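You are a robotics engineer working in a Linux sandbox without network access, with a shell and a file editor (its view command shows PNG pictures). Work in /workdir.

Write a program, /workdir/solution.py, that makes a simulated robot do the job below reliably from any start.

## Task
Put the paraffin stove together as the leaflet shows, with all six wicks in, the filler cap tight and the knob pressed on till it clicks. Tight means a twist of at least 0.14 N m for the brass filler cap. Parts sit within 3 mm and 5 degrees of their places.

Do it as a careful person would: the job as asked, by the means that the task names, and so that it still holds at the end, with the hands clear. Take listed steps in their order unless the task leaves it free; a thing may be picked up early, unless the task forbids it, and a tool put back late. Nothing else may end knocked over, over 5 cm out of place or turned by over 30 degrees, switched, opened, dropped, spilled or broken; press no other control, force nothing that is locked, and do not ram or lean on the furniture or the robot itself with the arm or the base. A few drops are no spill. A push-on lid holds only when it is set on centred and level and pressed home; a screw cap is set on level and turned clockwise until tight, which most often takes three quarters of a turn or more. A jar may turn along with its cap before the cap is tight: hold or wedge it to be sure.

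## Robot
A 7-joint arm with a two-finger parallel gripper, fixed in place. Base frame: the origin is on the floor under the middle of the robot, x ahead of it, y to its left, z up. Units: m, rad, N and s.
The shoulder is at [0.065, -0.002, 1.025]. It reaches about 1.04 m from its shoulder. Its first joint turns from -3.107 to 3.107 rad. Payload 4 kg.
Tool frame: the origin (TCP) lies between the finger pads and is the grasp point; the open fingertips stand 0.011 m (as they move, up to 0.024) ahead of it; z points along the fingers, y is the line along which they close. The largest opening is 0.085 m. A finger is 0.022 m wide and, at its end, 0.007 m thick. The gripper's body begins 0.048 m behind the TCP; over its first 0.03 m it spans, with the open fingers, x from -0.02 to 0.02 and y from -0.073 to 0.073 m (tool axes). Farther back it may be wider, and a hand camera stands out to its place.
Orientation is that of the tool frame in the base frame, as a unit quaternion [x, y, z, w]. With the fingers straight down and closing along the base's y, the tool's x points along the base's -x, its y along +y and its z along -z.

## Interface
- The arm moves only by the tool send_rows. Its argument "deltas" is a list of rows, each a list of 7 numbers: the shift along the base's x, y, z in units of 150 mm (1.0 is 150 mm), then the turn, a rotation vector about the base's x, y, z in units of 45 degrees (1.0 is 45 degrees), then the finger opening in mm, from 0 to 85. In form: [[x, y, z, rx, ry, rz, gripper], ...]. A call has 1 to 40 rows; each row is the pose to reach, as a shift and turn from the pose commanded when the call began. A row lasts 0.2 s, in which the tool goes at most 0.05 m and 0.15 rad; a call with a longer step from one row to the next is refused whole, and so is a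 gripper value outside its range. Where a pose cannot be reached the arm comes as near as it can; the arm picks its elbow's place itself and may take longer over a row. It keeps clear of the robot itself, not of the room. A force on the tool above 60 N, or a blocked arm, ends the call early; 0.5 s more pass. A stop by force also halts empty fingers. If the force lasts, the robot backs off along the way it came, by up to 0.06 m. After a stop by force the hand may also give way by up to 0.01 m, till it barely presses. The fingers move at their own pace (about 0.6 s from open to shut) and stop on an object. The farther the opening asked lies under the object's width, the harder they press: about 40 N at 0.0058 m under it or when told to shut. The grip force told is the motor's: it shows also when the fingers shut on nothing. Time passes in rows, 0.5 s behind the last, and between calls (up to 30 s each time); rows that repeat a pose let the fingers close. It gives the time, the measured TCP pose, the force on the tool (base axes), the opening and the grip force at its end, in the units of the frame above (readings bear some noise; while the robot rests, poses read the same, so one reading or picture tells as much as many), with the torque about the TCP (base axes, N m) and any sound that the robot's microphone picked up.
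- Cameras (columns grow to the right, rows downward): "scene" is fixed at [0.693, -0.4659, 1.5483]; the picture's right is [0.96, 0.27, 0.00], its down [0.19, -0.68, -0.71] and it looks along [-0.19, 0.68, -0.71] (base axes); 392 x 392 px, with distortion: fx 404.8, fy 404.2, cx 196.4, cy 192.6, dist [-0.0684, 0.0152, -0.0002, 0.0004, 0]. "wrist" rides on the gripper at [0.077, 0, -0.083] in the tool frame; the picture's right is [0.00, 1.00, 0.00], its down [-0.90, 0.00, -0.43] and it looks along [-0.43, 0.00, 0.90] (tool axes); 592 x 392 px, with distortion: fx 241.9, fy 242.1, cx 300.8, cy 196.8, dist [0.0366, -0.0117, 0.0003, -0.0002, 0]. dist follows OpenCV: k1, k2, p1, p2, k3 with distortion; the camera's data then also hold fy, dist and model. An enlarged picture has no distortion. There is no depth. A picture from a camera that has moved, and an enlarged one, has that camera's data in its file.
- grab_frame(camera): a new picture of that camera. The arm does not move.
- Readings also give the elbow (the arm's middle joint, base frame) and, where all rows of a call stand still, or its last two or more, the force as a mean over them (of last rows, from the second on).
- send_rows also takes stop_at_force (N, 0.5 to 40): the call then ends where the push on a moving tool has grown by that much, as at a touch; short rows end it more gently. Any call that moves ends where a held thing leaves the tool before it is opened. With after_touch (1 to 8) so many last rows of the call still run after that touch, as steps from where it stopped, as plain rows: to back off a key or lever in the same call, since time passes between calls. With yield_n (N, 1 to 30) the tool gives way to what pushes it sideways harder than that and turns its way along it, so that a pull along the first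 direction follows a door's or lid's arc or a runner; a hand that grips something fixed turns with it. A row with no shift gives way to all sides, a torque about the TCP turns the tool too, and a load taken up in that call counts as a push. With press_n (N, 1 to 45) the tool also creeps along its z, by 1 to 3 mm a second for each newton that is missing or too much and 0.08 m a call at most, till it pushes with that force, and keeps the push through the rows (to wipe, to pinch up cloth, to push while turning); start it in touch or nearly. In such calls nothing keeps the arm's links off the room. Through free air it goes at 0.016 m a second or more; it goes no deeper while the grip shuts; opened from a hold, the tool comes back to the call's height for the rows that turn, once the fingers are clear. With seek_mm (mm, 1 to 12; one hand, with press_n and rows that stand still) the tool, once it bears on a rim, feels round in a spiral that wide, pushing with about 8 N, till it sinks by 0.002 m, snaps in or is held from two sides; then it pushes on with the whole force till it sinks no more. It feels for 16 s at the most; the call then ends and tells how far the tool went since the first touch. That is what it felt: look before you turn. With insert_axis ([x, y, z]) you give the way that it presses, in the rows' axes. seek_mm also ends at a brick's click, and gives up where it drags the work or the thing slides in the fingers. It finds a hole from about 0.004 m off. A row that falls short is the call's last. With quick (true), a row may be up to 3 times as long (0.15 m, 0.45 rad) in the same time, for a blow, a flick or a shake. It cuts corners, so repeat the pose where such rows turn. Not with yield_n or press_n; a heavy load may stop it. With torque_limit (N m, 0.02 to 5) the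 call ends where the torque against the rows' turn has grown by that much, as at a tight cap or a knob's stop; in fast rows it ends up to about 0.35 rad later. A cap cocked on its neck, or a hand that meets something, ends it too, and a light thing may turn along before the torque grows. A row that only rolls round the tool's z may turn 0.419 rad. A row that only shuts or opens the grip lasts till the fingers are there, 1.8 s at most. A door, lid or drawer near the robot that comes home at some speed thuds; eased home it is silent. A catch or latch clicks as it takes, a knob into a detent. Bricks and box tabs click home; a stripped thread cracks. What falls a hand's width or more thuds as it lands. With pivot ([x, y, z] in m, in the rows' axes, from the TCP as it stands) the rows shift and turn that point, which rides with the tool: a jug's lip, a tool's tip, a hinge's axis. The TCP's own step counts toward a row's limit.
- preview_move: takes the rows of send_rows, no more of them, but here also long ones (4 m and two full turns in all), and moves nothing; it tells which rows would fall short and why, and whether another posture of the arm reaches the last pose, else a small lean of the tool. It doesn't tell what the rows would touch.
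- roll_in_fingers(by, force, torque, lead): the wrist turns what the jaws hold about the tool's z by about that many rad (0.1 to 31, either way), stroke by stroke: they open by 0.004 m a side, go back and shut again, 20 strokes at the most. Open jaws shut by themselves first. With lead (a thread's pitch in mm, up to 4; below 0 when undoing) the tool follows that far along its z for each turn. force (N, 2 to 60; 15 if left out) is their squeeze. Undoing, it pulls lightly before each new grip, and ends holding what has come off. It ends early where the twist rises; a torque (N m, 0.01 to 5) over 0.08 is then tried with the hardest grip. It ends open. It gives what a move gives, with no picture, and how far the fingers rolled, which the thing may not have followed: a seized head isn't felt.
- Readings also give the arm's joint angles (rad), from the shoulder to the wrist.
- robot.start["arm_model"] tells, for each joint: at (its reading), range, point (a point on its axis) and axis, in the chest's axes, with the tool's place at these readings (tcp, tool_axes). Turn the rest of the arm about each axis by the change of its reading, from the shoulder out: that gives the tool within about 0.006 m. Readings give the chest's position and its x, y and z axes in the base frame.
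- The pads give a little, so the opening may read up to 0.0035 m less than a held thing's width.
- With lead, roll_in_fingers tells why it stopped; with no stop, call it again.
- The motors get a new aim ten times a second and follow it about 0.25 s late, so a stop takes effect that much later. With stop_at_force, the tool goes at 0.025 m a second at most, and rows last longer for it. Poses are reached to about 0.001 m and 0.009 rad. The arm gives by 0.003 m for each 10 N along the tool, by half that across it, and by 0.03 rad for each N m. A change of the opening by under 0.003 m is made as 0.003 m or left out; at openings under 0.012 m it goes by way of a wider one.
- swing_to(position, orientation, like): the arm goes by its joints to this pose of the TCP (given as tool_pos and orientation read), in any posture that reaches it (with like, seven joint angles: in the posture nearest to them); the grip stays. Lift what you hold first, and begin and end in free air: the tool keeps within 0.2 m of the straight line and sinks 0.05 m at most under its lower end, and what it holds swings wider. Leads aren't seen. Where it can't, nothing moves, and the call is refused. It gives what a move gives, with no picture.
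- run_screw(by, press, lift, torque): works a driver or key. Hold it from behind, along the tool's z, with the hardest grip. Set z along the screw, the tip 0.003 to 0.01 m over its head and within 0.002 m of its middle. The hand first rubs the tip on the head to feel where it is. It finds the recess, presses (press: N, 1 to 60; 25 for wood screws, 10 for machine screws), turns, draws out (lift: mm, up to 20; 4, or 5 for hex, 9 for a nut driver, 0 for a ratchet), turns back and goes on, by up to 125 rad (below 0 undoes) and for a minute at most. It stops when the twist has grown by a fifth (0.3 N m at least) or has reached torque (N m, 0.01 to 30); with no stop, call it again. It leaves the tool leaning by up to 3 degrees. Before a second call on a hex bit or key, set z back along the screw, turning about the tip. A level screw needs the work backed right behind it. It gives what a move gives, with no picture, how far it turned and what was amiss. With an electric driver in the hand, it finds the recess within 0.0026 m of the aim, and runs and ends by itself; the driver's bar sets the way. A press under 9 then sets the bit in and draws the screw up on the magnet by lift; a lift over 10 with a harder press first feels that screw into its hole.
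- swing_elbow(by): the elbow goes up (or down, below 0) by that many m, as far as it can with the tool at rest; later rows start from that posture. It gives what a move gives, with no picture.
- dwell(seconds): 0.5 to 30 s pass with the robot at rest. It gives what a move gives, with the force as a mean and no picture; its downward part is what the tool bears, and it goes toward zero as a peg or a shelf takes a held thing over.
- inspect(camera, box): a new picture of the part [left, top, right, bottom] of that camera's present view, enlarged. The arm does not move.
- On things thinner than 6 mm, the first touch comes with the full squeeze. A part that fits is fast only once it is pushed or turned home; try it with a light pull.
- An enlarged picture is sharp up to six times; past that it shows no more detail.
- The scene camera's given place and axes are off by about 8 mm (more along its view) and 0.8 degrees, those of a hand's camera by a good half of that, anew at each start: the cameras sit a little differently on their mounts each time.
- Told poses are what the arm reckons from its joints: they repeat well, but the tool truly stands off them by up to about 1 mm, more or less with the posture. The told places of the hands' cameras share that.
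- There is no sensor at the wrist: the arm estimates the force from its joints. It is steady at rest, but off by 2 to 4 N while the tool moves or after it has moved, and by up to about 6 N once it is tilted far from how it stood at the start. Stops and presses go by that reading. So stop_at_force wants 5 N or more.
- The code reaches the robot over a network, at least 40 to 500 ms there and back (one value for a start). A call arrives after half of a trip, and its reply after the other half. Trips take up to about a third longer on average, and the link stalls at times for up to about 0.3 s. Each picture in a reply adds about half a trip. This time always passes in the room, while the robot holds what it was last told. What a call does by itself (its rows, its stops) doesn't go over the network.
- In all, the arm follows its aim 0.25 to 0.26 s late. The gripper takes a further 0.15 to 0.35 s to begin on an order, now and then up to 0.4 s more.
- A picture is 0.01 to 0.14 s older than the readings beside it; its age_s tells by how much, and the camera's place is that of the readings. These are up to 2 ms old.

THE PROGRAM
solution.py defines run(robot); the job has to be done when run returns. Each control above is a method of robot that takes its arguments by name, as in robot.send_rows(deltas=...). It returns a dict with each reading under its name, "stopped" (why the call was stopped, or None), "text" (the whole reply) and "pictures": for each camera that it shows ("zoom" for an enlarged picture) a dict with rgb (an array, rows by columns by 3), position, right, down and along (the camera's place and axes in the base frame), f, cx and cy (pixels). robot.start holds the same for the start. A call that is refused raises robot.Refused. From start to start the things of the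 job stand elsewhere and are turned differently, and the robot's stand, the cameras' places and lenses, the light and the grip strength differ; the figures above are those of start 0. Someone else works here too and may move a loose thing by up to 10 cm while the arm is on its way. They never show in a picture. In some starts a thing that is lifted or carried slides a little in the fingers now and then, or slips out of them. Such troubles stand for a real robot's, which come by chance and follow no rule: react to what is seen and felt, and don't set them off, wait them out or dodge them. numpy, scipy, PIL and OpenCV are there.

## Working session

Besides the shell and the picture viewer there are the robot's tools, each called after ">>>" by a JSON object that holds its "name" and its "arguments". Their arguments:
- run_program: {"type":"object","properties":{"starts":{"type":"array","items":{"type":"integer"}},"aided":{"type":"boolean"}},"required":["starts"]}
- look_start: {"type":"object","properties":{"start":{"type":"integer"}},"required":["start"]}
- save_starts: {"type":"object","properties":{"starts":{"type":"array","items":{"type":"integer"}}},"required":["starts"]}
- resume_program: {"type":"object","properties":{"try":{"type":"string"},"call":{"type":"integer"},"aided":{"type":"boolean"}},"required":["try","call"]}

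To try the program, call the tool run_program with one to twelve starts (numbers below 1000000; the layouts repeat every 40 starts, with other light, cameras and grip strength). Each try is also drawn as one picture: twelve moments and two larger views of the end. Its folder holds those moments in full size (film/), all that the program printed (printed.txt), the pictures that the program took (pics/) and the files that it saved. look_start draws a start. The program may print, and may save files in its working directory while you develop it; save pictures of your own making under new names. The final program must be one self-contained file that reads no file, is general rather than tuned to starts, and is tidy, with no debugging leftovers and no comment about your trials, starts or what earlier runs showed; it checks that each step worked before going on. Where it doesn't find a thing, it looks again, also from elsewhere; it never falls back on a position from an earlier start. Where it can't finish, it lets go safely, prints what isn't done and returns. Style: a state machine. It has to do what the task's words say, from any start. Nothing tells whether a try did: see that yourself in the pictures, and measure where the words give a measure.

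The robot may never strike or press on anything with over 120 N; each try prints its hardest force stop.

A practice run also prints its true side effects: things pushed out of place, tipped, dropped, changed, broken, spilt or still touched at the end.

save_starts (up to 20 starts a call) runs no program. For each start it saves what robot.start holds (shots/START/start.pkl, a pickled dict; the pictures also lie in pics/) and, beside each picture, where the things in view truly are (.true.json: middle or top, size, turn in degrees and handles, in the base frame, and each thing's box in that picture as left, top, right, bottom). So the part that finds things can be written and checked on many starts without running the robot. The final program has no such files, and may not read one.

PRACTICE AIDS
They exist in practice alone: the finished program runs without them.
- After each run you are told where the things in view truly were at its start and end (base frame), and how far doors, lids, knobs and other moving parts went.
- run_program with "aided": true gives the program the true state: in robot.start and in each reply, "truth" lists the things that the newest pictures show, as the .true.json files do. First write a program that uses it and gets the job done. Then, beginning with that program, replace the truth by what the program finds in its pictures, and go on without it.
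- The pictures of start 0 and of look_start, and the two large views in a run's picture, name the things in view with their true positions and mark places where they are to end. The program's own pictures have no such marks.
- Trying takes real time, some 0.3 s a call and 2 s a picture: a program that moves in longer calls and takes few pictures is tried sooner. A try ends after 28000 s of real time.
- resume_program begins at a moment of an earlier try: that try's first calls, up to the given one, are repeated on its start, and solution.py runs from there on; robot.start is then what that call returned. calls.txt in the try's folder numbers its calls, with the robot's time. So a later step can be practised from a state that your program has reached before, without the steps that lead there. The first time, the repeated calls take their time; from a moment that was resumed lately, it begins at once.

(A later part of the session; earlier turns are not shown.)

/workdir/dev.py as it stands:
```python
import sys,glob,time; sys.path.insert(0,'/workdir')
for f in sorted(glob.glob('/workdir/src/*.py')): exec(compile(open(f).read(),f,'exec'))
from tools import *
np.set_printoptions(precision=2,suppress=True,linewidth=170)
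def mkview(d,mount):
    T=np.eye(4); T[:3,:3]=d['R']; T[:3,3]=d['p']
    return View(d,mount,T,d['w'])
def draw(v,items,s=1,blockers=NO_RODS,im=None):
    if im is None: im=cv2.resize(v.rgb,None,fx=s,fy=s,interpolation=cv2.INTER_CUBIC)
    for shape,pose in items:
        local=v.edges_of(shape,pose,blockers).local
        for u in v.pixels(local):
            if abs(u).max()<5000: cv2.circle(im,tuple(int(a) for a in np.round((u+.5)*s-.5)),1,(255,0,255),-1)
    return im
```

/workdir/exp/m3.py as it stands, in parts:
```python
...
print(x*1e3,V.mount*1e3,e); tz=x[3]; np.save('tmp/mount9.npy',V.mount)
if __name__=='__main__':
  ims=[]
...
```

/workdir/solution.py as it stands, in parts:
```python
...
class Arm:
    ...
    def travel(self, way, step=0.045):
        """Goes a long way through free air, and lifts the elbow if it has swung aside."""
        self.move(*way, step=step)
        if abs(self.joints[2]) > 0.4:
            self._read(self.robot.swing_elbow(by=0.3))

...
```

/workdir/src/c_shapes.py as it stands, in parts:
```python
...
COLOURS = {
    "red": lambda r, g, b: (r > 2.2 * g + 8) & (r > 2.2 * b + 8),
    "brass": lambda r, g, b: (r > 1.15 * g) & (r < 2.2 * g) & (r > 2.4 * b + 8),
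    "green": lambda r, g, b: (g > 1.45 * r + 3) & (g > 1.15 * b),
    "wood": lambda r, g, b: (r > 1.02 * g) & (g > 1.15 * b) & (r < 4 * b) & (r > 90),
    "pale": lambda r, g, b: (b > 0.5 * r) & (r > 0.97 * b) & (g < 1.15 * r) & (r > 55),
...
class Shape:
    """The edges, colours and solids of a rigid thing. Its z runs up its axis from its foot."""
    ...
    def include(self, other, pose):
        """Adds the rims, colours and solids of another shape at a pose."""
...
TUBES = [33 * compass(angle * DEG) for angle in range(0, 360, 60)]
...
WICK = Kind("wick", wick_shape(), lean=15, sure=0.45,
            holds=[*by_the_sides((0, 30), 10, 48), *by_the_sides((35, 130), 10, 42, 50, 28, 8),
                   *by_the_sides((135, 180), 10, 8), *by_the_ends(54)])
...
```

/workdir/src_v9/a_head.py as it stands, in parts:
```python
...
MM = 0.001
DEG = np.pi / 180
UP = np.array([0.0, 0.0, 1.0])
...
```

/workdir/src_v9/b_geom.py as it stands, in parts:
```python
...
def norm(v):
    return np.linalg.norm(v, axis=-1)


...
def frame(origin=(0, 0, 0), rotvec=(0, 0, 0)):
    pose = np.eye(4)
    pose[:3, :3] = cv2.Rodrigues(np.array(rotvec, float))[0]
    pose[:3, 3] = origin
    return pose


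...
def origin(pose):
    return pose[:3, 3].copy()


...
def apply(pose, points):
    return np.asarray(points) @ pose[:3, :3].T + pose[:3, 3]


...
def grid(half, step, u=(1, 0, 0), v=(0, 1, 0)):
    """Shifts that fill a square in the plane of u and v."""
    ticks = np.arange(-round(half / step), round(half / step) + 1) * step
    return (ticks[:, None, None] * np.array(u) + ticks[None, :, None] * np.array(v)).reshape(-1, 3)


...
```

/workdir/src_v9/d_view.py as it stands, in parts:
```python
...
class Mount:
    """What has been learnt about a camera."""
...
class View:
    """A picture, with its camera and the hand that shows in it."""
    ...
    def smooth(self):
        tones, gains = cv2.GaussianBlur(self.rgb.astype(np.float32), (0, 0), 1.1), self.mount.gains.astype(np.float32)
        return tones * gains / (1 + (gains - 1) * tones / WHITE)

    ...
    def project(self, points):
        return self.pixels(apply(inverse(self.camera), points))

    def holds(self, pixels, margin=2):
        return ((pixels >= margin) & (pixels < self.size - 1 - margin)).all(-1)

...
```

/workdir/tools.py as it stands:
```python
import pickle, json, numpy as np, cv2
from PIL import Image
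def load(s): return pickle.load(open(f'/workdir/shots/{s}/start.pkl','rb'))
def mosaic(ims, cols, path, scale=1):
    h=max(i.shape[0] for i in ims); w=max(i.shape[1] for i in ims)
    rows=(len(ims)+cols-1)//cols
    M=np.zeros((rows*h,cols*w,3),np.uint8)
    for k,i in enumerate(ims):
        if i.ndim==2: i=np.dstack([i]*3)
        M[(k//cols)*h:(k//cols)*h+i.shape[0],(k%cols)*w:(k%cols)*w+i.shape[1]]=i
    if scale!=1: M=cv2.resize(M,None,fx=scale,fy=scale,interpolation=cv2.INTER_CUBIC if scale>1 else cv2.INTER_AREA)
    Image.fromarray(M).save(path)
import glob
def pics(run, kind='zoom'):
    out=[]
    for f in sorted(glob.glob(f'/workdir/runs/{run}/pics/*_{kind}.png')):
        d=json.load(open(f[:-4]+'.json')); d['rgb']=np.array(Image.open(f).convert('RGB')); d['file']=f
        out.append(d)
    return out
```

>>> {"name": "run_program", "arguments": {"starts": [20,21,22,23,24,25,26,27,28,29]}}

```text
start 20: the program ran to its end; ended at 806 s after 433 calls; force stops 0; side effects: none; picture: runs/034_start20/film.png
truly, at the start (base frame, m): stove tank middle [0.477, 0.393, 0.79], turned -45.0 degrees; cotton wick middle [0.117, 0.56, 0.772], turned -33.0 degrees; cotton wick middle [0.152, 0.537, 0.772], turned -33.0 degrees; cotton wick middle [0.187, 0.514, 0.772], turned -33.0 degrees; cotton wick middle [0.222, 0.492, 0.772], turned -33.0 degrees; cotton wick middle [0.258, 0.469, 0.772], turned -33.0 degrees; cotton wick middle [0.14, 0.597, 0.772], turned -33.0 degrees; stove leg middle [0.211, 0.551, 0.818], turned -33.0 degrees; stove leg middle [0.246, 0.529, 0.818], turned -33.0 degrees; stove leg middle [0.282, 0.506, 0.818], turned -33.0 degrees; inner burner sleeve middle [0.391, 0.266, 0.77], turned 122.0 degrees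; outer burner sleeve middle [0.513, 0.181, 0.775], turned -36.0 degrees; green chimney middle [0.379, 0.566, 0.787], turned -37.0 degrees; black top ring middle [0.707, 0.198, 0.748], turned -45.0 degrees; pan support middle [0.357, 0.794, 0.755], turned -125.0 degrees; brass filler cap middle [0.772, 0.065, 0.748], turned -163.0 degrees
truly, at the end (base frame, m): stove tank middle [0.523, 0.364, 0.79], turned -45.0 degrees; cotton wick middle [0.491, 0.355, 0.822], turned -90.0 degrees; cotton wick middle [0.5, 0.387, 0.822], turned -75.0 degrees; cotton wick middle [0.546, 0.34, 0.822], turned -91.0 degrees; cotton wick middle [0.532, 0.395, 0.822], turned -75.0 degrees; cotton wick middle [0.555, 0.372, 0.822], turned -15.0 degrees; cotton wick middle [0.514, 0.331, 0.822], turned -90.0 degrees; stove leg middle [0.544, 0.284, 0.868], turned -15.0 degrees; stove leg middle [0.444, 0.385, 0.868], turned -120.0 degrees; stove leg middle [0.581, 0.422, 0.868], turned -105.0 degrees; inner burner sleeve middle [0.523, 0.365, 0.855], turned 122.0 degrees; outer burner sleeve middle [0.523, 0.364, 0.86], turned -21.0 degrees; green chimney middle [0.523, 0.364, 0.872], turned -53.0 degrees; black top ring middle [0.523, 0.363, 0.938], turned -45.0 degrees; pan support middle [0.523, 0.362, 0.941], turned -136.0 degrees; brass filler cap middle [0.463, 0.305, 0.837], turned -87.0 degrees
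The stove is complete.

start 21: the program ran to its end; ended at 879 s after 425 calls; force stops 0; side effects: none; picture: runs/034_start21/film.png
truly, at the start (base frame, m): stove tank middle [0.558, 0.262, 0.79], turned -135.0 degrees; cotton wick middle [0.266, 0.465, 0.772], turned -38.0 degrees; cotton wick middle [0.3, 0.44, 0.772], turned -38.0 degrees; cotton wick middle [0.333, 0.414, 0.772], turned -38.0 degrees; cotton wick middle [0.366, 0.388, 0.772], turned -38.0 degrees; cotton wick middle [0.399, 0.362, 0.772], turned -38.0 degrees; cotton wick middle [0.293, 0.5, 0.772], turned -38.0 degrees; stove leg middle [0.36, 0.449, 0.818], turned -38.0 degrees; stove leg middle [0.393, 0.423, 0.818], turned -38.0 degrees; stove leg middle [0.426, 0.397, 0.818], turned -38.0 degrees; inner burner sleeve middle [0.746, 0.037, 0.77], turned -50.0 degrees; outer burner sleeve middle [0.665, 0.108, 0.775], turned -41.0 degrees; green chimney middle [0.476, 0.493, 0.787], turned -46.0 degrees; black top ring middle [0.856, 0.139, 0.748], turned -43.0 degrees; pan support middle [0.514, 0.694, 0.755], turned -133.0 degrees; brass filler cap middle [0.738, -0.043, 0.748], turned 5.0 degrees
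truly, at the end (base frame, m): stove tank middle [0.557, 0.263, 0.79], turned -136.0 degrees; cotton wick middle [0.525, 0.273, 0.822], turned -61.0 degrees; cotton wick middle [0.589, 0.254, 0.822], turned -77.0 degrees; cotton wick middle [0.565, 0.232, 0.822], turned -31.0 degrees; cotton wick middle [0.549, 0.296, 0.822], turned -61.0 degrees; stove leg middle [0.478, 0.244, 0.868], turned -61.0 degrees; stove leg middle [0.58, 0.342, 0.868], turned -61.0 degrees; stove leg middle [0.615, 0.204, 0.868], turned -151.0 degrees; inner burner sleeve middle [0.558, 0.264, 0.855], turned -25.0 degrees; outer burner sleeve middle [0.557, 0.264, 0.86], turned -28.0 degrees; green chimney middle [0.557, 0.264, 0.872], turned -63.0 degrees; black top ring middle [0.557, 0.264, 0.938], turned -15.0 degrees; pan support middle [0.557, 0.265, 0.941], turned -137.0 degrees; red wick knob middle [0.534, 0.183, 0.837], turned 28.0 degrees; wick block middle [0.346, 0.431, 0.752], turned -38.0 degrees
The stove is complete.

start 22: the program ran to its end; ended at 799 s after 407 calls; force stops 0; side effects: none; picture: runs/034_start22/film.png
truly, at the start (base frame, m): stove tank middle [0.513, 0.286, 0.79], turned -45.0 degrees; cotton wick middle [0.22, 0.482, 0.772], turned -48.0 degrees; cotton wick middle [0.249, 0.451, 0.772], turned -48.0 degrees; cotton wick middle [0.277, 0.42, 0.772], turned -48.0 degrees; cotton wick middle [0.305, 0.389, 0.772], turned -48.0 degrees; cotton wick middle [0.333, 0.358, 0.772], turned -48.0 degrees; cotton wick middle [0.253, 0.512, 0.772], turned -48.0 degrees; stove leg middle [0.309, 0.45, 0.818], turned -48.0 degrees; stove leg middle [0.338, 0.419, 0.818], turned -48.0 degrees; stove leg middle [0.366,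 0.388, 0.818], turned -48.0 degrees; inner burner sleeve middle [0.609, -0.013, 0.77], turned -29.0 degrees; outer burner sleeve middle [0.544, 0.073, 0.775], turned -35.0 degrees; green chimney middle [0.437, 0.472, 0.787], turned -44.0 degrees; black top ring middle [0.762, 0.095, 0.748], turned -43.0 degrees; pan support middle [0.324, 0.643, 0.755], turned 103.0 degrees; brass filler cap middle [0.69, -0.062, 0.748], turned -26.0 degrees
truly, at the end (base frame, m): stove tank middle [0.517, 0.281, 0.79], turned -52.0 degrees; cotton wick middle [0.484, 0.276, 0.822], turned -96.0 degrees; cotton wick middle [0.496, 0.306, 0.822], turned -67.0 degrees; cotton wick middle [0.537, 0.255, 0.822], turned -82.0 degrees; cotton wick middle [0.529, 0.312, 0.822], turned -82.0 degrees; cotton wick middle [0.55, 0.286, 0.822], turned -67.0 degrees; cotton wick middle [0.504, 0.25, 0.822], turned -97.0 degrees; stove leg middle [0.529, 0.2, 0.868], turned -22.0 degrees; stove leg middle [0.441, 0.312, 0.868], turned -127.0 degrees; stove leg middle [0.582, 0.332, 0.868], turned -82.0 degrees; inner burner sleeve middle [0.517, 0.281, 0.855], turned 9.0 degrees; outer burner sleeve middle [0.517, 0.281, 0.86], turned -10.0 degrees; green chimney middle [0.518, 0.282, 0.872], turned -64.0 degrees; black top ring middle [0.517, 0.281, 0.938], turned -52.0 degrees; pan support middle [0.517, 0.282, 0.941], turned 38.0 degrees; brass filler cap middle [0.451, 0.229, 0.837], turned -1.0 degrees
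The stove is complete.

start 23: the program ran to its end; ended at 717 s after 406 calls; force stops 0; side effects: none; picture: runs/034_start23/film.png
truly, at the start (base frame, m): stove tank middle [0.513, 0.428, 0.79], turned -45.0 degrees; cotton wick middle [0.168, 0.653, 0.772], turned -39.0 degrees; cotton wick middle [0.201, 0.626, 0.772], turned -39.0 degrees; cotton wick middle [0.233, 0.6, 0.772], turned -39.0 degrees; cotton wick middle [0.266, 0.573, 0.772], turned -39.0 degrees; cotton wick middle [0.298, 0.547, 0.772], turned -39.0 degrees; cotton wick middle [0.196, 0.687, 0.772], turned -39.0 degrees; stove leg middle [0.261, 0.634, 0.818], turned -39.0 degrees; stove leg middle [0.293, 0.607, 0.818], turned -39.0 degrees; stove leg middle [0.326, 0.581, 0.818], turned -39.0 degrees; inner burner sleeve middle [0.593, 0.145, 0.77], turned -64.0 degrees; outer burner sleeve middle [0.549, 0.231, 0.775], turned -45.0 degrees; green chimney middle [0.438, 0.616, 0.787], turned -43.0 degrees; black top ring middle [0.718, 0.267, 0.748], turned -44.0 degrees; pan support middle [0.333, 0.758, 0.755], turned -154.0 degrees; brass filler cap middle [0.404, 0.318, 0.748], turned -101.0 degrees
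truly, at the end (base frame, m): stove tank middle [0.514, 0.425, 0.79], turned -48.0 degrees; cotton wick middle [0.481, 0.418, 0.822], turned -92.0 degrees; cotton wick middle [0.491, 0.449, 0.822], turned -35.0 degrees; cotton wick middle [0.536, 0.401, 0.822], turned -78.0 degrees; cotton wick middle [0.524, 0.456, 0.822], turned -33.0 degrees; cotton wick middle [0.546, 0.432, 0.822], turned -3.0 degrees; cotton wick middle [0.504, 0.393, 0.822], turned -32.0 degrees; stove leg middle [0.531, 0.345, 0.868], turned -17.0 degrees; stove leg middle [0.436, 0.45, 0.868], turned -123.0 degrees; stove leg middle [0.575, 0.48, 0.868], turned -153.0 degrees; inner burner sleeve middle [0.514, 0.426, 0.855], turned -66.0 degrees; outer burner sleeve middle [0.514, 0.425, 0.86], turned -18.0 degrees; green chimney middle [0.514, 0.426, 0.872], turned -59.0 degrees; black top ring middle [0.513, 0.426, 0.938], turned -48.0 degrees; pan support middle [0.513, 0.425, 0.941], turned -138.0 degrees; brass filler cap middle [0.452, 0.368, 0.837], turned -74.0 degrees
The stove is complete.

start 24: the program ran to its end; ended at 1009 s after 461 calls; force stops 0; side effects: none; picture: runs/034_start24/film.png
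truly, at the start (base frame, m): stove tank middle [0.475, 0.335, 0.79], turned -39.0 degrees; cotton wick middle [0.162, 0.533, 0.772], turned -52.0 degrees; cotton wick middle [0.188, 0.5, 0.772], turned -52.0 degrees; cotton wick middle [0.214, 0.467, 0.772], turned -52.0 degrees; cotton wick middle [0.24, 0.434, 0.772], turned -52.0 degrees; cotton wick middle [0.266, 0.401, 0.772], turned -52.0 degrees; cotton wick middle [0.196, 0.561, 0.772], turned -52.0 degrees; stove leg middle [0.248, 0.494, 0.818], turned -52.0 degrees; stove leg middle [0.274, 0.461, 0.818], turned -52.0 degrees; stove leg middle [0.3, 0.428, 0.818], turned -52.0 degrees; inner burner sleeve middle [0.634, 0.084, 0.77], turned 130.0 degrees; outer burner sleeve middle [0.558, 0.158, 0.775], turned -43.0 degrees; green chimney middle [0.391, 0.576, 0.787], turned -32.0 degrees; black top ring middle [0.785, 0.142, 0.748], turned 46.0 degrees; pan support middle [0.279, 0.7, 0.755], turned -42.0 degrees; brass filler cap middle [0.681, 0.002, 0.748], turned -8.0 degrees
truly, at the end (base frame, m): stove tank middle [0.475, 0.334, 0.79], turned -39.0 degrees; cotton wick middle [0.445, 0.323, 0.822], turned -99.0 degrees; cotton wick middle [0.449, 0.355, 0.822], turned -69.0 degrees; cotton wick middle [0.5, 0.313, 0.822], turned -84.0 degrees; cotton wick middle [0.48, 0.367, 0.822], turned -69.0 degrees; cotton wick middle [0.506, 0.346, 0.822], turned 2.0 degrees; cotton wick middle [0.47, 0.301, 0.822], turned 171.0 degrees; stove leg middle [0.505, 0.257, 0.868], turned -24.0 degrees; stove leg middle [0.394, 0.347, 0.868], turned -114.0 degrees; stove leg middle [0.527, 0.397, 0.868], turned -84.0 degrees; inner burner sleeve middle [0.475, 0.333, 0.855], turned 149.0 degrees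; outer burner sleeve middle [0.475, 0.334, 0.86], turned -35.0 degrees; green chimney middle [0.475, 0.334, 0.872], turned -41.0 degrees; black top ring middle [0.475, 0.333, 0.938], turned 81.0 degrees; pan support middle [0.475, 0.333, 0.941], turned -39.0 degrees; brass filler cap middle [0.422, 0.269, 0.837], turned 31.0 degrees
carry: the part has left the fingers
The stove is complete.

start 25: the program ran to its end; ended at 772 s after 407 calls; force stops 0; side effects: none; picture: runs/034_start25/film.png
truly, at the start (base frame, m): stove tank middle [0.407, 0.322, 0.79], turned -45.0 degrees; cotton wick middle [0.093, 0.485, 0.772], turned -59.0 degrees; cotton wick middle [0.115, 0.449, 0.772], turned -59.0 degrees; cotton wick middle [0.136, 0.413, 0.772], turned -59.0 degrees; cotton wick middle [0.158, 0.377, 0.772], turned -59.0 degrees; cotton wick middle [0.18, 0.341, 0.772], turned -59.0 degrees; cotton wick middle [0.13, 0.508, 0.772], turned -59.0 degrees; stove leg middle [0.174, 0.436, 0.818], turned -59.0 degrees; stove leg middle [0.196, 0.4, 0.818], turned -59.0 degrees; stove leg middle [0.217, 0.364, 0.818], turned -59.0 degrees; inner burner sleeve middle [0.477, 0.038, 0.77], turned -42.0 degrees; outer burner sleeve middle [0.443, 0.125, 0.775], turned -45.0 degrees; green chimney middle [0.32, 0.501, 0.787], turned 35.0 degrees; black top ring middle [0.646, 0.112, 0.748], turned -44.0 degrees; pan support middle [0.216, 0.647, 0.755], turned -158.0 degrees; brass filler cap middle [0.603, -0.063, 0.748], turned 40.0 degrees
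truly, at the end (base frame, m): stove tank middle [0.409, 0.318, 0.79], turned -48.0 degrees; cotton wick middle [0.376, 0.312, 0.822], turned -79.0 degrees; cotton wick middle [0.387, 0.343, 0.822], turned -63.0 degrees; cotton wick middle [0.431, 0.294, 0.822], turned -64.0 degrees; cotton wick middle [0.42, 0.349, 0.822], turned -4.0 degrees; cotton wick middle [0.441, 0.325, 0.822], turned -18.0 degrees; cotton wick middle [0.398, 0.287, 0.822], turned -94.0 degrees; stove leg middle [0.426, 0.238, 0.868], turned -49.0 degrees; stove leg middle [0.332, 0.345, 0.868], turned -139.0 degrees; stove leg middle [0.471, 0.373, 0.868], turned -139.0 degrees; inner burner sleeve middle [0.41, 0.319, 0.855], turned 15.0 degrees; outer burner sleeve middle [0.409, 0.318, 0.86], turned -19.0 degrees; green chimney middle [0.409, 0.318, 0.872], turned 17.0 degrees; black top ring middle [0.41, 0.318, 0.938], turned -48.0 degrees; pan support middle [0.411, 0.318, 0.941], turned 132.0 degrees; brass filler cap middle [0.346, 0.263, 0.837], turned 84.0 degrees
The stove is complete.

start 26: the program ran to its end; ended at 919 s after 421 calls; force stops 0; side effects: none; picture: runs/034_start26/film.png
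truly, at the start (base frame, m): stove tank middle [0.477, 0.463, 0.79], turned -45.0 degrees; cotton wick middle [0.141, 0.6, 0.772], turned -43.0 degrees; cotton wick middle [0.172, 0.571, 0.772], turned -43.0 degrees; cotton wick middle [0.202, 0.543, 0.772], turned -43.0 degrees; cotton wick middle [0.233, 0.514, 0.772], turned -43.0 degrees; cotton wick middle [0.264, 0.485, 0.772], turned -43.0 degrees; cotton wick middle [0.171, 0.632, 0.772], turned -43.0 degrees; stove leg middle [0.232, 0.575, 0.818], turned -43.0 degrees; stove leg middle [0.263, 0.546, 0.818], turned -43.0 degrees; stove leg middle [0.294, 0.518, 0.818], turned -43.0 degrees; inner burner sleeve middle [0.589, 0.166, 0.77], turned 104.0 degrees; outer burner sleeve middle [0.504, 0.244, 0.775], turned -44.0 degrees; green chimney middle [0.334, 0.633, 0.787], turned 147.0 degrees; black top ring middle [0.719, 0.282, 0.748], turned -46.0 degrees; pan support middle [0.268, 0.849, 0.755], turned -56.0 degrees; brass filler cap middle [0.668, 0.123, 0.748], turned -20.0 degrees
truly, at the end (base frame, m): stove tank middle [0.478, 0.46, 0.79], turned -48.0 degrees; cotton wick middle [0.445, 0.453, 0.822], turned -62.0 degrees; cotton wick middle [0.488, 0.492, 0.822], turned -48.0 degrees; cotton wick middle [0.51, 0.468, 0.822], turned -17.0 degrees; cotton wick middle [0.468, 0.428, 0.822], turned -78.0 degrees; stove leg middle [0.495, 0.38, 0.868], turned -18.0 degrees; stove leg middle [0.4, 0.485, 0.868], turned -138.0 degrees; stove leg middle [0.539, 0.516, 0.868], turned -78.0 degrees; inner burner sleeve middle [0.478, 0.46, 0.855], turned 131.0 degrees; outer burner sleeve middle [0.478, 0.46, 0.86], turned -17.0 degrees; green chimney middle [0.477, 0.46, 0.872], turned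 113.0 degrees; black top ring middle [0.477, 0.46, 0.938], turned -48.0 degrees; pan support middle [0.478, 0.46, 0.941], turned 42.0 degrees; brass filler cap middle [0.416, 0.404, 0.837], turned 9.0 degrees; red wick knob middle [0.558, 0.435, 0.837], turned 28.0 degrees; leaflet middle [0.614, 0.662, 0.873], turned -48.0 degrees
The stove is complete.

start 27: the program ran to its end; ended at 796 s after 418 calls; force stops 0; side effects: none; picture: runs/034_start27/film.png
truly, at the start (base frame, m): stove tank middle [0.472, 0.41, 0.79], turned -36.0 degrees; cotton wick middle [0.146, 0.54, 0.772], turned -45.0 degrees; cotton wick middle [0.175, 0.511, 0.772], turned -45.0 degrees; cotton wick middle [0.205, 0.481, 0.772], turned -45.0 degrees; cotton wick middle [0.235, 0.451, 0.772], turned -45.0 degrees; cotton wick middle [0.264, 0.421, 0.772], turned -45.0 degrees; cotton wick middle [0.177, 0.571, 0.772], turned -45.0 degrees; stove leg middle [0.236, 0.512, 0.818], turned -45.0 degrees; stove leg middle [0.266, 0.482, 0.818], turned -45.0 degrees; stove leg middle [0.295, 0.453, 0.818], turned -45.0 degrees; inner burner sleeve middle [0.633, -0.013, 0.77], turned 132.0 degrees; outer burner sleeve middle [0.513, 0.195, 0.775], turned -45.0 degrees; green chimney middle [0.338, 0.583, 0.787], turned -115.0 degrees; black top ring middle [0.74, 0.184, 0.748], turned -43.0 degrees; pan support middle [0.238, 0.795, 0.755], turned -21.0 degrees; brass filler cap middle [0.606, 0.061, 0.748], turned 73.0 degrees
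truly, at the end (base frame, m): stove tank middle [0.475, 0.406, 0.79], turned -39.0 degrees; cotton wick middle [0.444, 0.395, 0.822], turned -86.0 degrees; cotton wick middle [0.449, 0.427, 0.822], turned -69.0 degrees; cotton wick middle [0.5, 0.385, 0.822], turned -84.0 degrees; cotton wick middle [0.479, 0.438, 0.822], turned -70.0 degrees; cotton wick middle [0.506, 0.418, 0.822], turned -54.0 degrees; cotton wick middle [0.469, 0.373, 0.822], turned -84.0 degrees; stove leg middle [0.504, 0.329, 0.868], turned -9.0 degrees; stove leg middle [0.393, 0.419, 0.868], turned -114.0 degrees; stove leg middle [0.527, 0.47, 0.868], turned -55.0 degrees; inner burner sleeve middle [0.475, 0.406, 0.855], turned -177.0 degrees; outer burner sleeve middle [0.475, 0.406, 0.86], turned -23.0 degrees; green chimney middle [0.474, 0.406, 0.872], turned -140.0 degrees; black top ring middle [0.475, 0.406, 0.938], turned -39.0 degrees; pan support middle [0.475, 0.407, 0.941], turned -40.0 degrees; brass filler cap middle [0.422, 0.341, 0.837], turned 110.0 degrees
The stove is complete.

start 28: the program ran to its end; ended at 880 s after 415 calls; force stops 0; side effects: none; picture: runs/034_start28/film.png
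truly, at the start (base frame, m): stove tank middle [0.437, 0.359, 0.79], turned -46.0 degrees; cotton wick middle [0.067, 0.52, 0.772], turned -48.0 degrees; cotton wick middle [0.095, 0.489, 0.772], turned -48.0 degrees; cotton wick middle [0.123, 0.458, 0.772], turned -48.0 degrees; cotton wick middle [0.151, 0.427, 0.772], turned -48.0 degrees; cotton wick middle [0.179, 0.396, 0.772], turned -48.0 degrees; cotton wick middle [0.099, 0.55, 0.772], turned -48.0 degrees; stove leg middle [0.156, 0.487, 0.818], turned -48.0 degrees; stove leg middle [0.184, 0.456, 0.818], turned -48.0 degrees; stove leg middle [0.212, 0.425, 0.818], turned -48.0 degrees; inner burner sleeve middle [0.53, 0.235, 0.77], turned 90.0 degrees; outer burner sleeve middle [0.478, 0.14, 0.775], turned -40.0 degrees; green chimney middle [0.364, 0.541, 0.787], turned -45.0 degrees; black top ring middle [0.672, 0.163, 0.748], turned -45.0 degrees; pan support middle [0.219, 0.654, 0.755], turned 12.0 degrees; brass filler cap middle [0.625, -0.041, 0.748], turned -46.0 degrees
truly, at the end (base frame, m): stove tank middle [0.437, 0.357, 0.79], turned -47.0 degrees; cotton wick middle [0.406, 0.349, 0.822], turned -62.0 degrees; cotton wick middle [0.415, 0.381, 0.822], turned -63.0 degrees; cotton wick middle [0.459, 0.333, 0.822], turned -78.0 degrees; cotton wick middle [0.447, 0.388, 0.822], turned -47.0 degrees; cotton wick middle [0.47, 0.364, 0.822], turned -17.0 degrees; cotton wick middle [0.427, 0.326, 0.822], turned -91.0 degrees; stove leg middle [0.456, 0.277, 0.868], turned -32.0 degrees; stove leg middle [0.359, 0.382, 0.868], turned -122.0 degrees; stove leg middle [0.498, 0.413, 0.868], turned -77.0 degrees; inner burner sleeve middle [0.438, 0.357, 0.855], turned 117.0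 degrees; outer burner sleeve middle [0.437, 0.358, 0.86], turned -12.0 degrees; green chimney middle [0.438, 0.358, 0.872], turned -46.0 degrees; black top ring middle [0.438, 0.357, 0.938], turned -47.0 degrees; pan support middle [0.438, 0.357, 0.941], turned -47.0 degrees; brass filler cap middle [0.376, 0.3, 0.837], turned -16.0 degrees
The stove is complete.

start 29: the program ran to its end; ended at 862 s after 420 calls; force stops 0; side effects: none; picture: runs/034_start29/film.png
truly, at the start (base frame, m): stove tank middle [0.583, 0.357, 0.79], turned -45.0 degrees; cotton wick middle [0.277, 0.49, 0.772], turned -40.0 degrees; cotton wick middle [0.309, 0.463, 0.772], turned -40.0 degrees; cotton wick middle [0.341, 0.436, 0.772], turned -40.0 degrees; cotton wick middle [0.373, 0.408, 0.772], turned -40.0 degrees; cotton wick middle [0.405, 0.381, 0.772], turned -40.0 degrees; cotton wick middle [0.306, 0.523, 0.772], turned -40.0 degrees; stove leg middle [0.37, 0.469, 0.818], turned -40.0 degrees; stove leg middle [0.402, 0.442, 0.818], turned -40.0 degrees; stove leg middle [0.434, 0.415, 0.818], turned -40.0 degrees; inner burner sleeve middle [0.693, 0.055, 0.77], turned -74.0 degrees; outer burner sleeve middle [0.615, 0.139, 0.775], turned -51.0 degrees; green chimney middle [0.46, 0.535, 0.787], turned -41.0 degrees; black top ring middle [0.813, 0.163, 0.748], turned -45.0 degrees; pan support middle [0.402, 0.782, 0.755], turned 137.0 degrees; brass filler cap middle [0.75, 0.014, 0.748], turned 157.0 degrees
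truly, at the end (base frame, m): stove tank middle [0.586, 0.354, 0.79], turned -48.0 degrees; cotton wick middle [0.553, 0.347, 0.822], turned -79.0 degrees; cotton wick middle [0.564, 0.378, 0.822], turned -65.0 degrees; cotton wick middle [0.608, 0.33, 0.822], turned -94.0 degrees; cotton wick middle [0.596, 0.385, 0.822], turned -93.0 degrees; cotton wick middle [0.617, 0.36, 0.822], turned -34.0 degrees; cotton wick middle [0.575, 0.323, 0.822], turned -63.0 degrees; stove leg middle [0.602, 0.273, 0.868], turned -4.0 degrees; stove leg middle [0.508, 0.38, 0.868], turned -124.0 degrees; stove leg middle [0.647, 0.408, 0.868], turned -94.0 degrees; inner burner sleeve middle [0.586, 0.354, 0.855], turned -32.0 degrees; outer burner sleeve middle [0.586, 0.354, 0.86], turned -39.0 degrees; green chimney middle [0.586, 0.354, 0.872], turned -59.0 degrees; black top ring middle [0.585, 0.354, 0.938], turned -49.0 degrees; pan support middle [0.584, 0.354, 0.941], turned 132.0 degrees; brass filler cap middle [0.523, 0.298, 0.837], turned -175.0 degrees
The stove is complete.
```

```bash
cd /workdir; ls runs/034_start21; ls runs/034_start21/film; ls runs/034_start21/pics | tail -5; head -5 runs/034_start21/calls.txt; grep -n -i -E "roll_in|snap" runs/034_start21/calls.txt | head; for s in 20 21 22 23 24 25 26 27 28 29; do echo $s $(cat runs/034_start$s/printed.txt | tr '\n' '|'); done
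```

```text
calls.txt
film
film.png
pics
printed.txt
solution.py
00_0s.png
01_22s.png
02_50s.png
03_112s.png
04_145s.png
05_183s.png
06_306s.png
07_385s.png
08_477s.png
09_595s.png
10_740s.png
11_879s.png
462_zoom.png
463_zoom.json
463_zoom.png
467_zoom.json
467_zoom.png
1 1.3 s send_rows
2 1.7 s grab_frame
3 10.0 s swing_to
4 10.4 s inspect
5 14.1 s inspect
102:102 274.8 s roll_in_fingers
20 The stove is complete.|
21 The stove is complete.|
22 The stove is complete.|
23 The stove is complete.|
24 carry: the part has left the fingers|The stove is complete.|
25 The stove is complete.|
26 The stove is complete.|
27 The stove is complete.|
28 The stove is complete.|
29 The stove is complete.|
```

View /workdir/runs/034_start21/film.png

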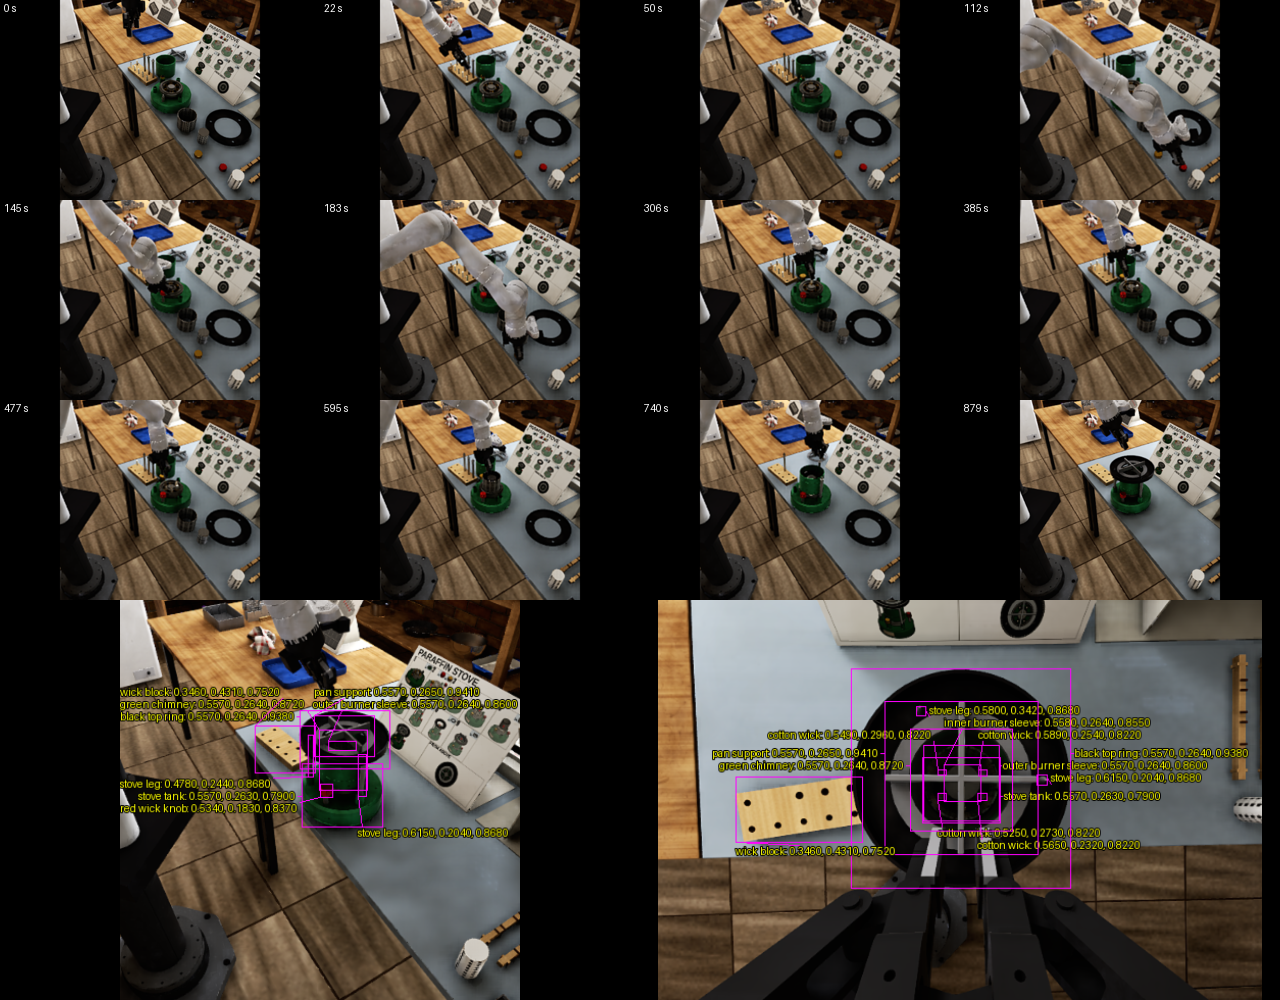

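```bash
cd /workdir && cat runs/034_start21/pics/300_zoom.json 2>/dev/null | head -c 600; ls runs/034_start21/pics | sed -n '200,215p'; cat > t82.py <<'E'
from dev import *
import json
from PIL import Image
def load(f):
    d=json.load(open(f[:-4]+'.json')); d['rgb']=np.array(Image.open(f).convert('RGB')); return d
def best(run,tank):
    out=[]
    sh=Shape(); [sh.include(WICK.shape,frame((t+UP*55)*MM)) for t in TUBES]
    fs=sorted(glob.glob('runs/%s/pics/*_zoom.png'%run))
    for f in fs[int(len(fs)*.45):int(len(fs)*.8)]:
        v=View(load(f),Mount()); tops=apply(tank,[(t+UP*109)*MM for t in TUBES])
        if not v.holds(v.project(tops)).all() or norm(origin(v.camera)-tops.mean(0))>.3: continue
        best=0
        pale=COLOURS['pale'](*cv2.split(v.smooth))&(v.smooth.sum(2)>200)
        for s in grid(6*MM,MM):
            px=np.clip(v.project(tops+s),0,v.size-1).astype(int); best=max(best,np.sort(v.smooth[px[:,1],px[:,0]].sum(1)*pale[px[:,1],px[:,0]])[:2].sum())
        out.append((best,f,v,tops))
    return max(out,key=lambda o:o[0])
if __name__=='__main__':
    T=eval(sys.argv[2]); ims=[]
    for s,(x,y,a) in T.items():
        b,f,v,tops=best('%s_start%d'%(sys.argv[1],s),frame((x,y,.74),UP*a*DEG))
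        c=v.project(tops).mean(0); h=int(np.ptp(v.project(tops),axis=0).max()*1.5)
        im=cv2.getRectSubPix(v.rgb,(2*h,2*h),tuple(c.astype(float))); im=cv2.resize(im,(300,300),interpolation=cv2.INTER_CUBIC)
        im=np.clip(255*(im/255.)**.7,0,255).astype(np.uint8); cv2.putText(im,'%d %s'%(s,f.split('/')[-1][:3]),(4,18),0,.6,(255,255,0),2); ims.append(im)
    while len(ims)%5: ims.append(ims[0]*0)
    Image.fromarray(np.vstack([np.hstack(ims[k:k+5]) for k in range(0,len(ims),5)])).save('tmp/wicks.png')
E
python t82.py 034 "{20:(.523,.364,-45),21:(.557,.263,-136),22:(.517,.281,-52),23:(.514,.425,-48),24:(.475,.334,-39),25:(.409,.318,-48),26:(.478,.46,-48),27:(.475,.406,-39),28:(.437,.357,-47),29:(.586,.354,-48)}"
```

```text
252_zoom.png
258_zoom.json
258_zoom.png
260_zoom.json
260_zoom.png
261_zoom.json
261_zoom.png
263_zoom.json
263_zoom.png
265_zoom.json
265_zoom.png
266_zoom.json
266_zoom.png
267_zoom.json
267_zoom.png
271_zoom.json
```

View /workdir/tmp/wicks.png

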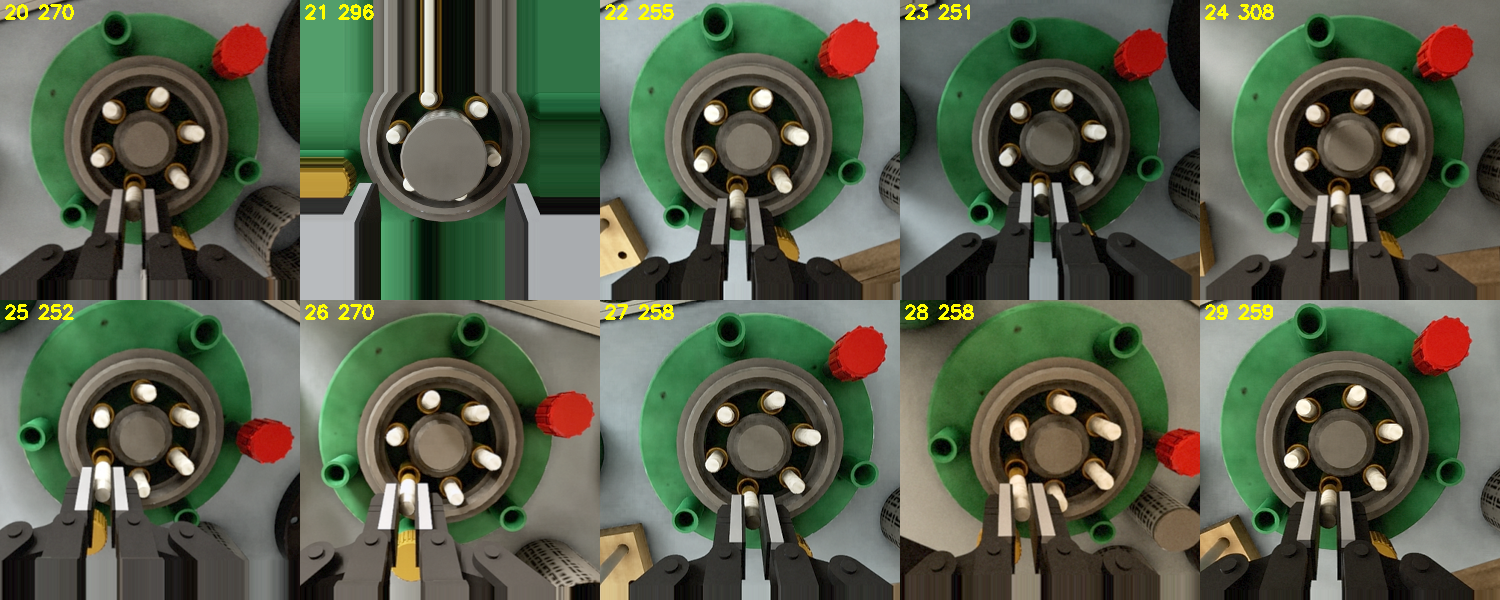

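```bash
cd /workdir && cat > t83.py <<'E'
import sys,glob,numpy as np,cv2
from PIL import Image
ims=[]
for d in sorted(glob.glob('runs/'+sys.argv[1]+'_start*')):
    im=np.array(Image.open(sorted(glob.glob(d+'/film/*.png'))[-1]).convert('RGB')); h,w=im.shape[:2]
    im=cv2.resize(im,(300,300),interpolation=cv2.INTER_AREA); cv2.putText(im,d.split('start')[-1],(4,20),0,.7,(255,255,0),2); ims.append(im)
while len(ims)%5: ims.append(ims[0]*0)
Image.fromarray(np.vstack([np.hstack(ims[k:k+5]) for k in range(0,len(ims),5)])).save('tmp/ends.png'); print(h,w)
E
python t83.py 034
```

```text
400 640
```

View /workdir/tmp/ends.png

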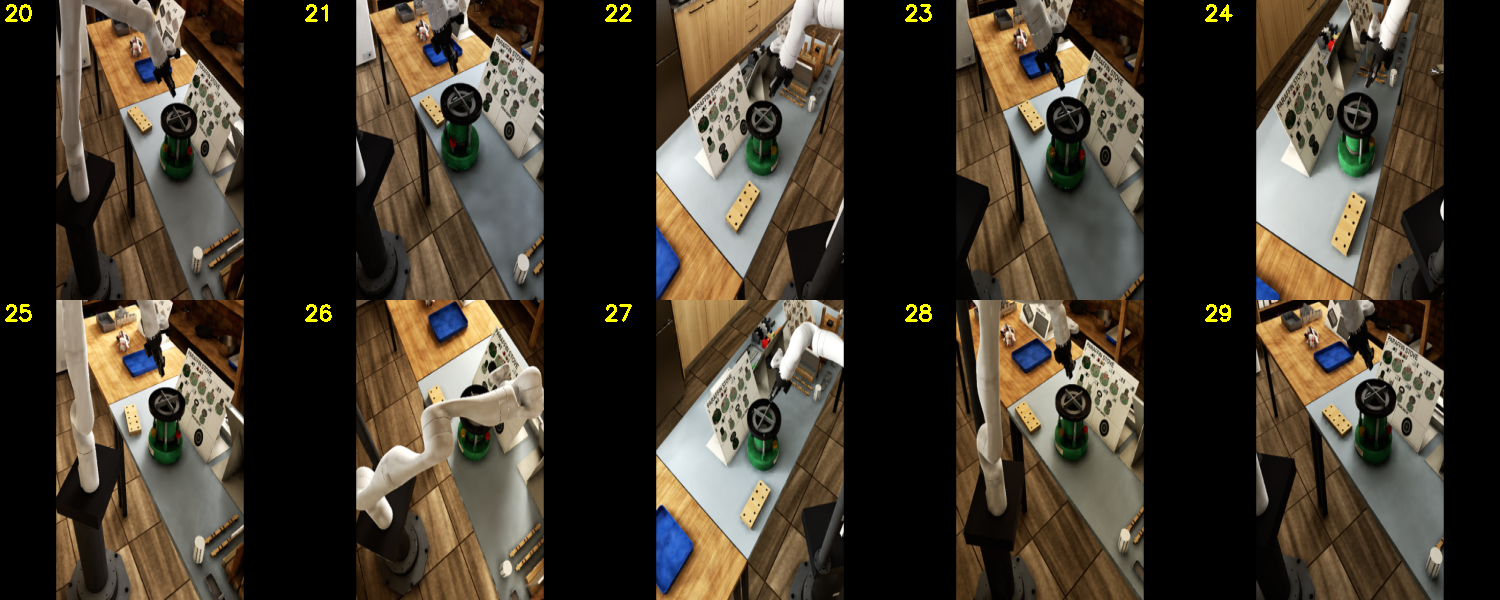

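```bash
cd /workdir && md5sum solution.py runs/034_start20/solution.py
awk '{print $4}' runs/034_start24/calls.txt | tr '\n' ' ' | sed 's/send_rows/s/g; s/inspect/i/g; s/swing_elbow/E/g; s/roll_in_fingers/ROLL/' | fold -w 200; echo; ls runs/034_start24/film
```

```text
76aaae25b0f23300ece5700c2bc3fb7c  solution.py
76aaae25b0f23300ece5700c2bc3fb7c  runs/034_start20/solution.py
s grab_frame swing_to i i s i s s i s E i s i s E i s i i i s i i i s i i i s i i i s i s E i s i s s s s s i s i i i s i i i s s s i s s s s s s s s s s i s i s s s s s i s i i i s i i i s i i i s i 
i i s s s s i s s s ROLL s s i i s i s i s s s s s i s i i i s i i i s s s i s i s i s s s s s i s i i i s i i i s s s i s i s i s s s s s i s i i i s i i i s s s i s i s i s s s s s i s i i i s i i i
 s s s i s i s i s s s s s s s s s i s E i s i s E i s E i s i s i s E i s i s i s E i s i s s s s s i s i i i s i i i s s s i s i s i s s s s s i s i i i s i i i s s s i s i s i s s s s s i s i s i i
 i s i i i s s s i s i s i s s s s i s i i i s i i i s s s i s i s i s s s s s i s i i i s i i i i s s s i s i s i s s s s s i s i i i s i i i s s s i s i s i s s s s s i s i i i s i i i s i i i s s s
 i s i s i s s s s s i s i i i s i i i s s s i s i s i s s s s s i s i s i i i s i i i s s s i s i s i s s s s s i s i i i s i i i s s s i s 
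00_0s.png
01_23s.png
02_49s.png
03_124s.png
04_155s.png
05_195s.png
06_302s.png
07_381s.png
08_476s.png
09_682s.png
10_844s.png
11_1009s.png
```

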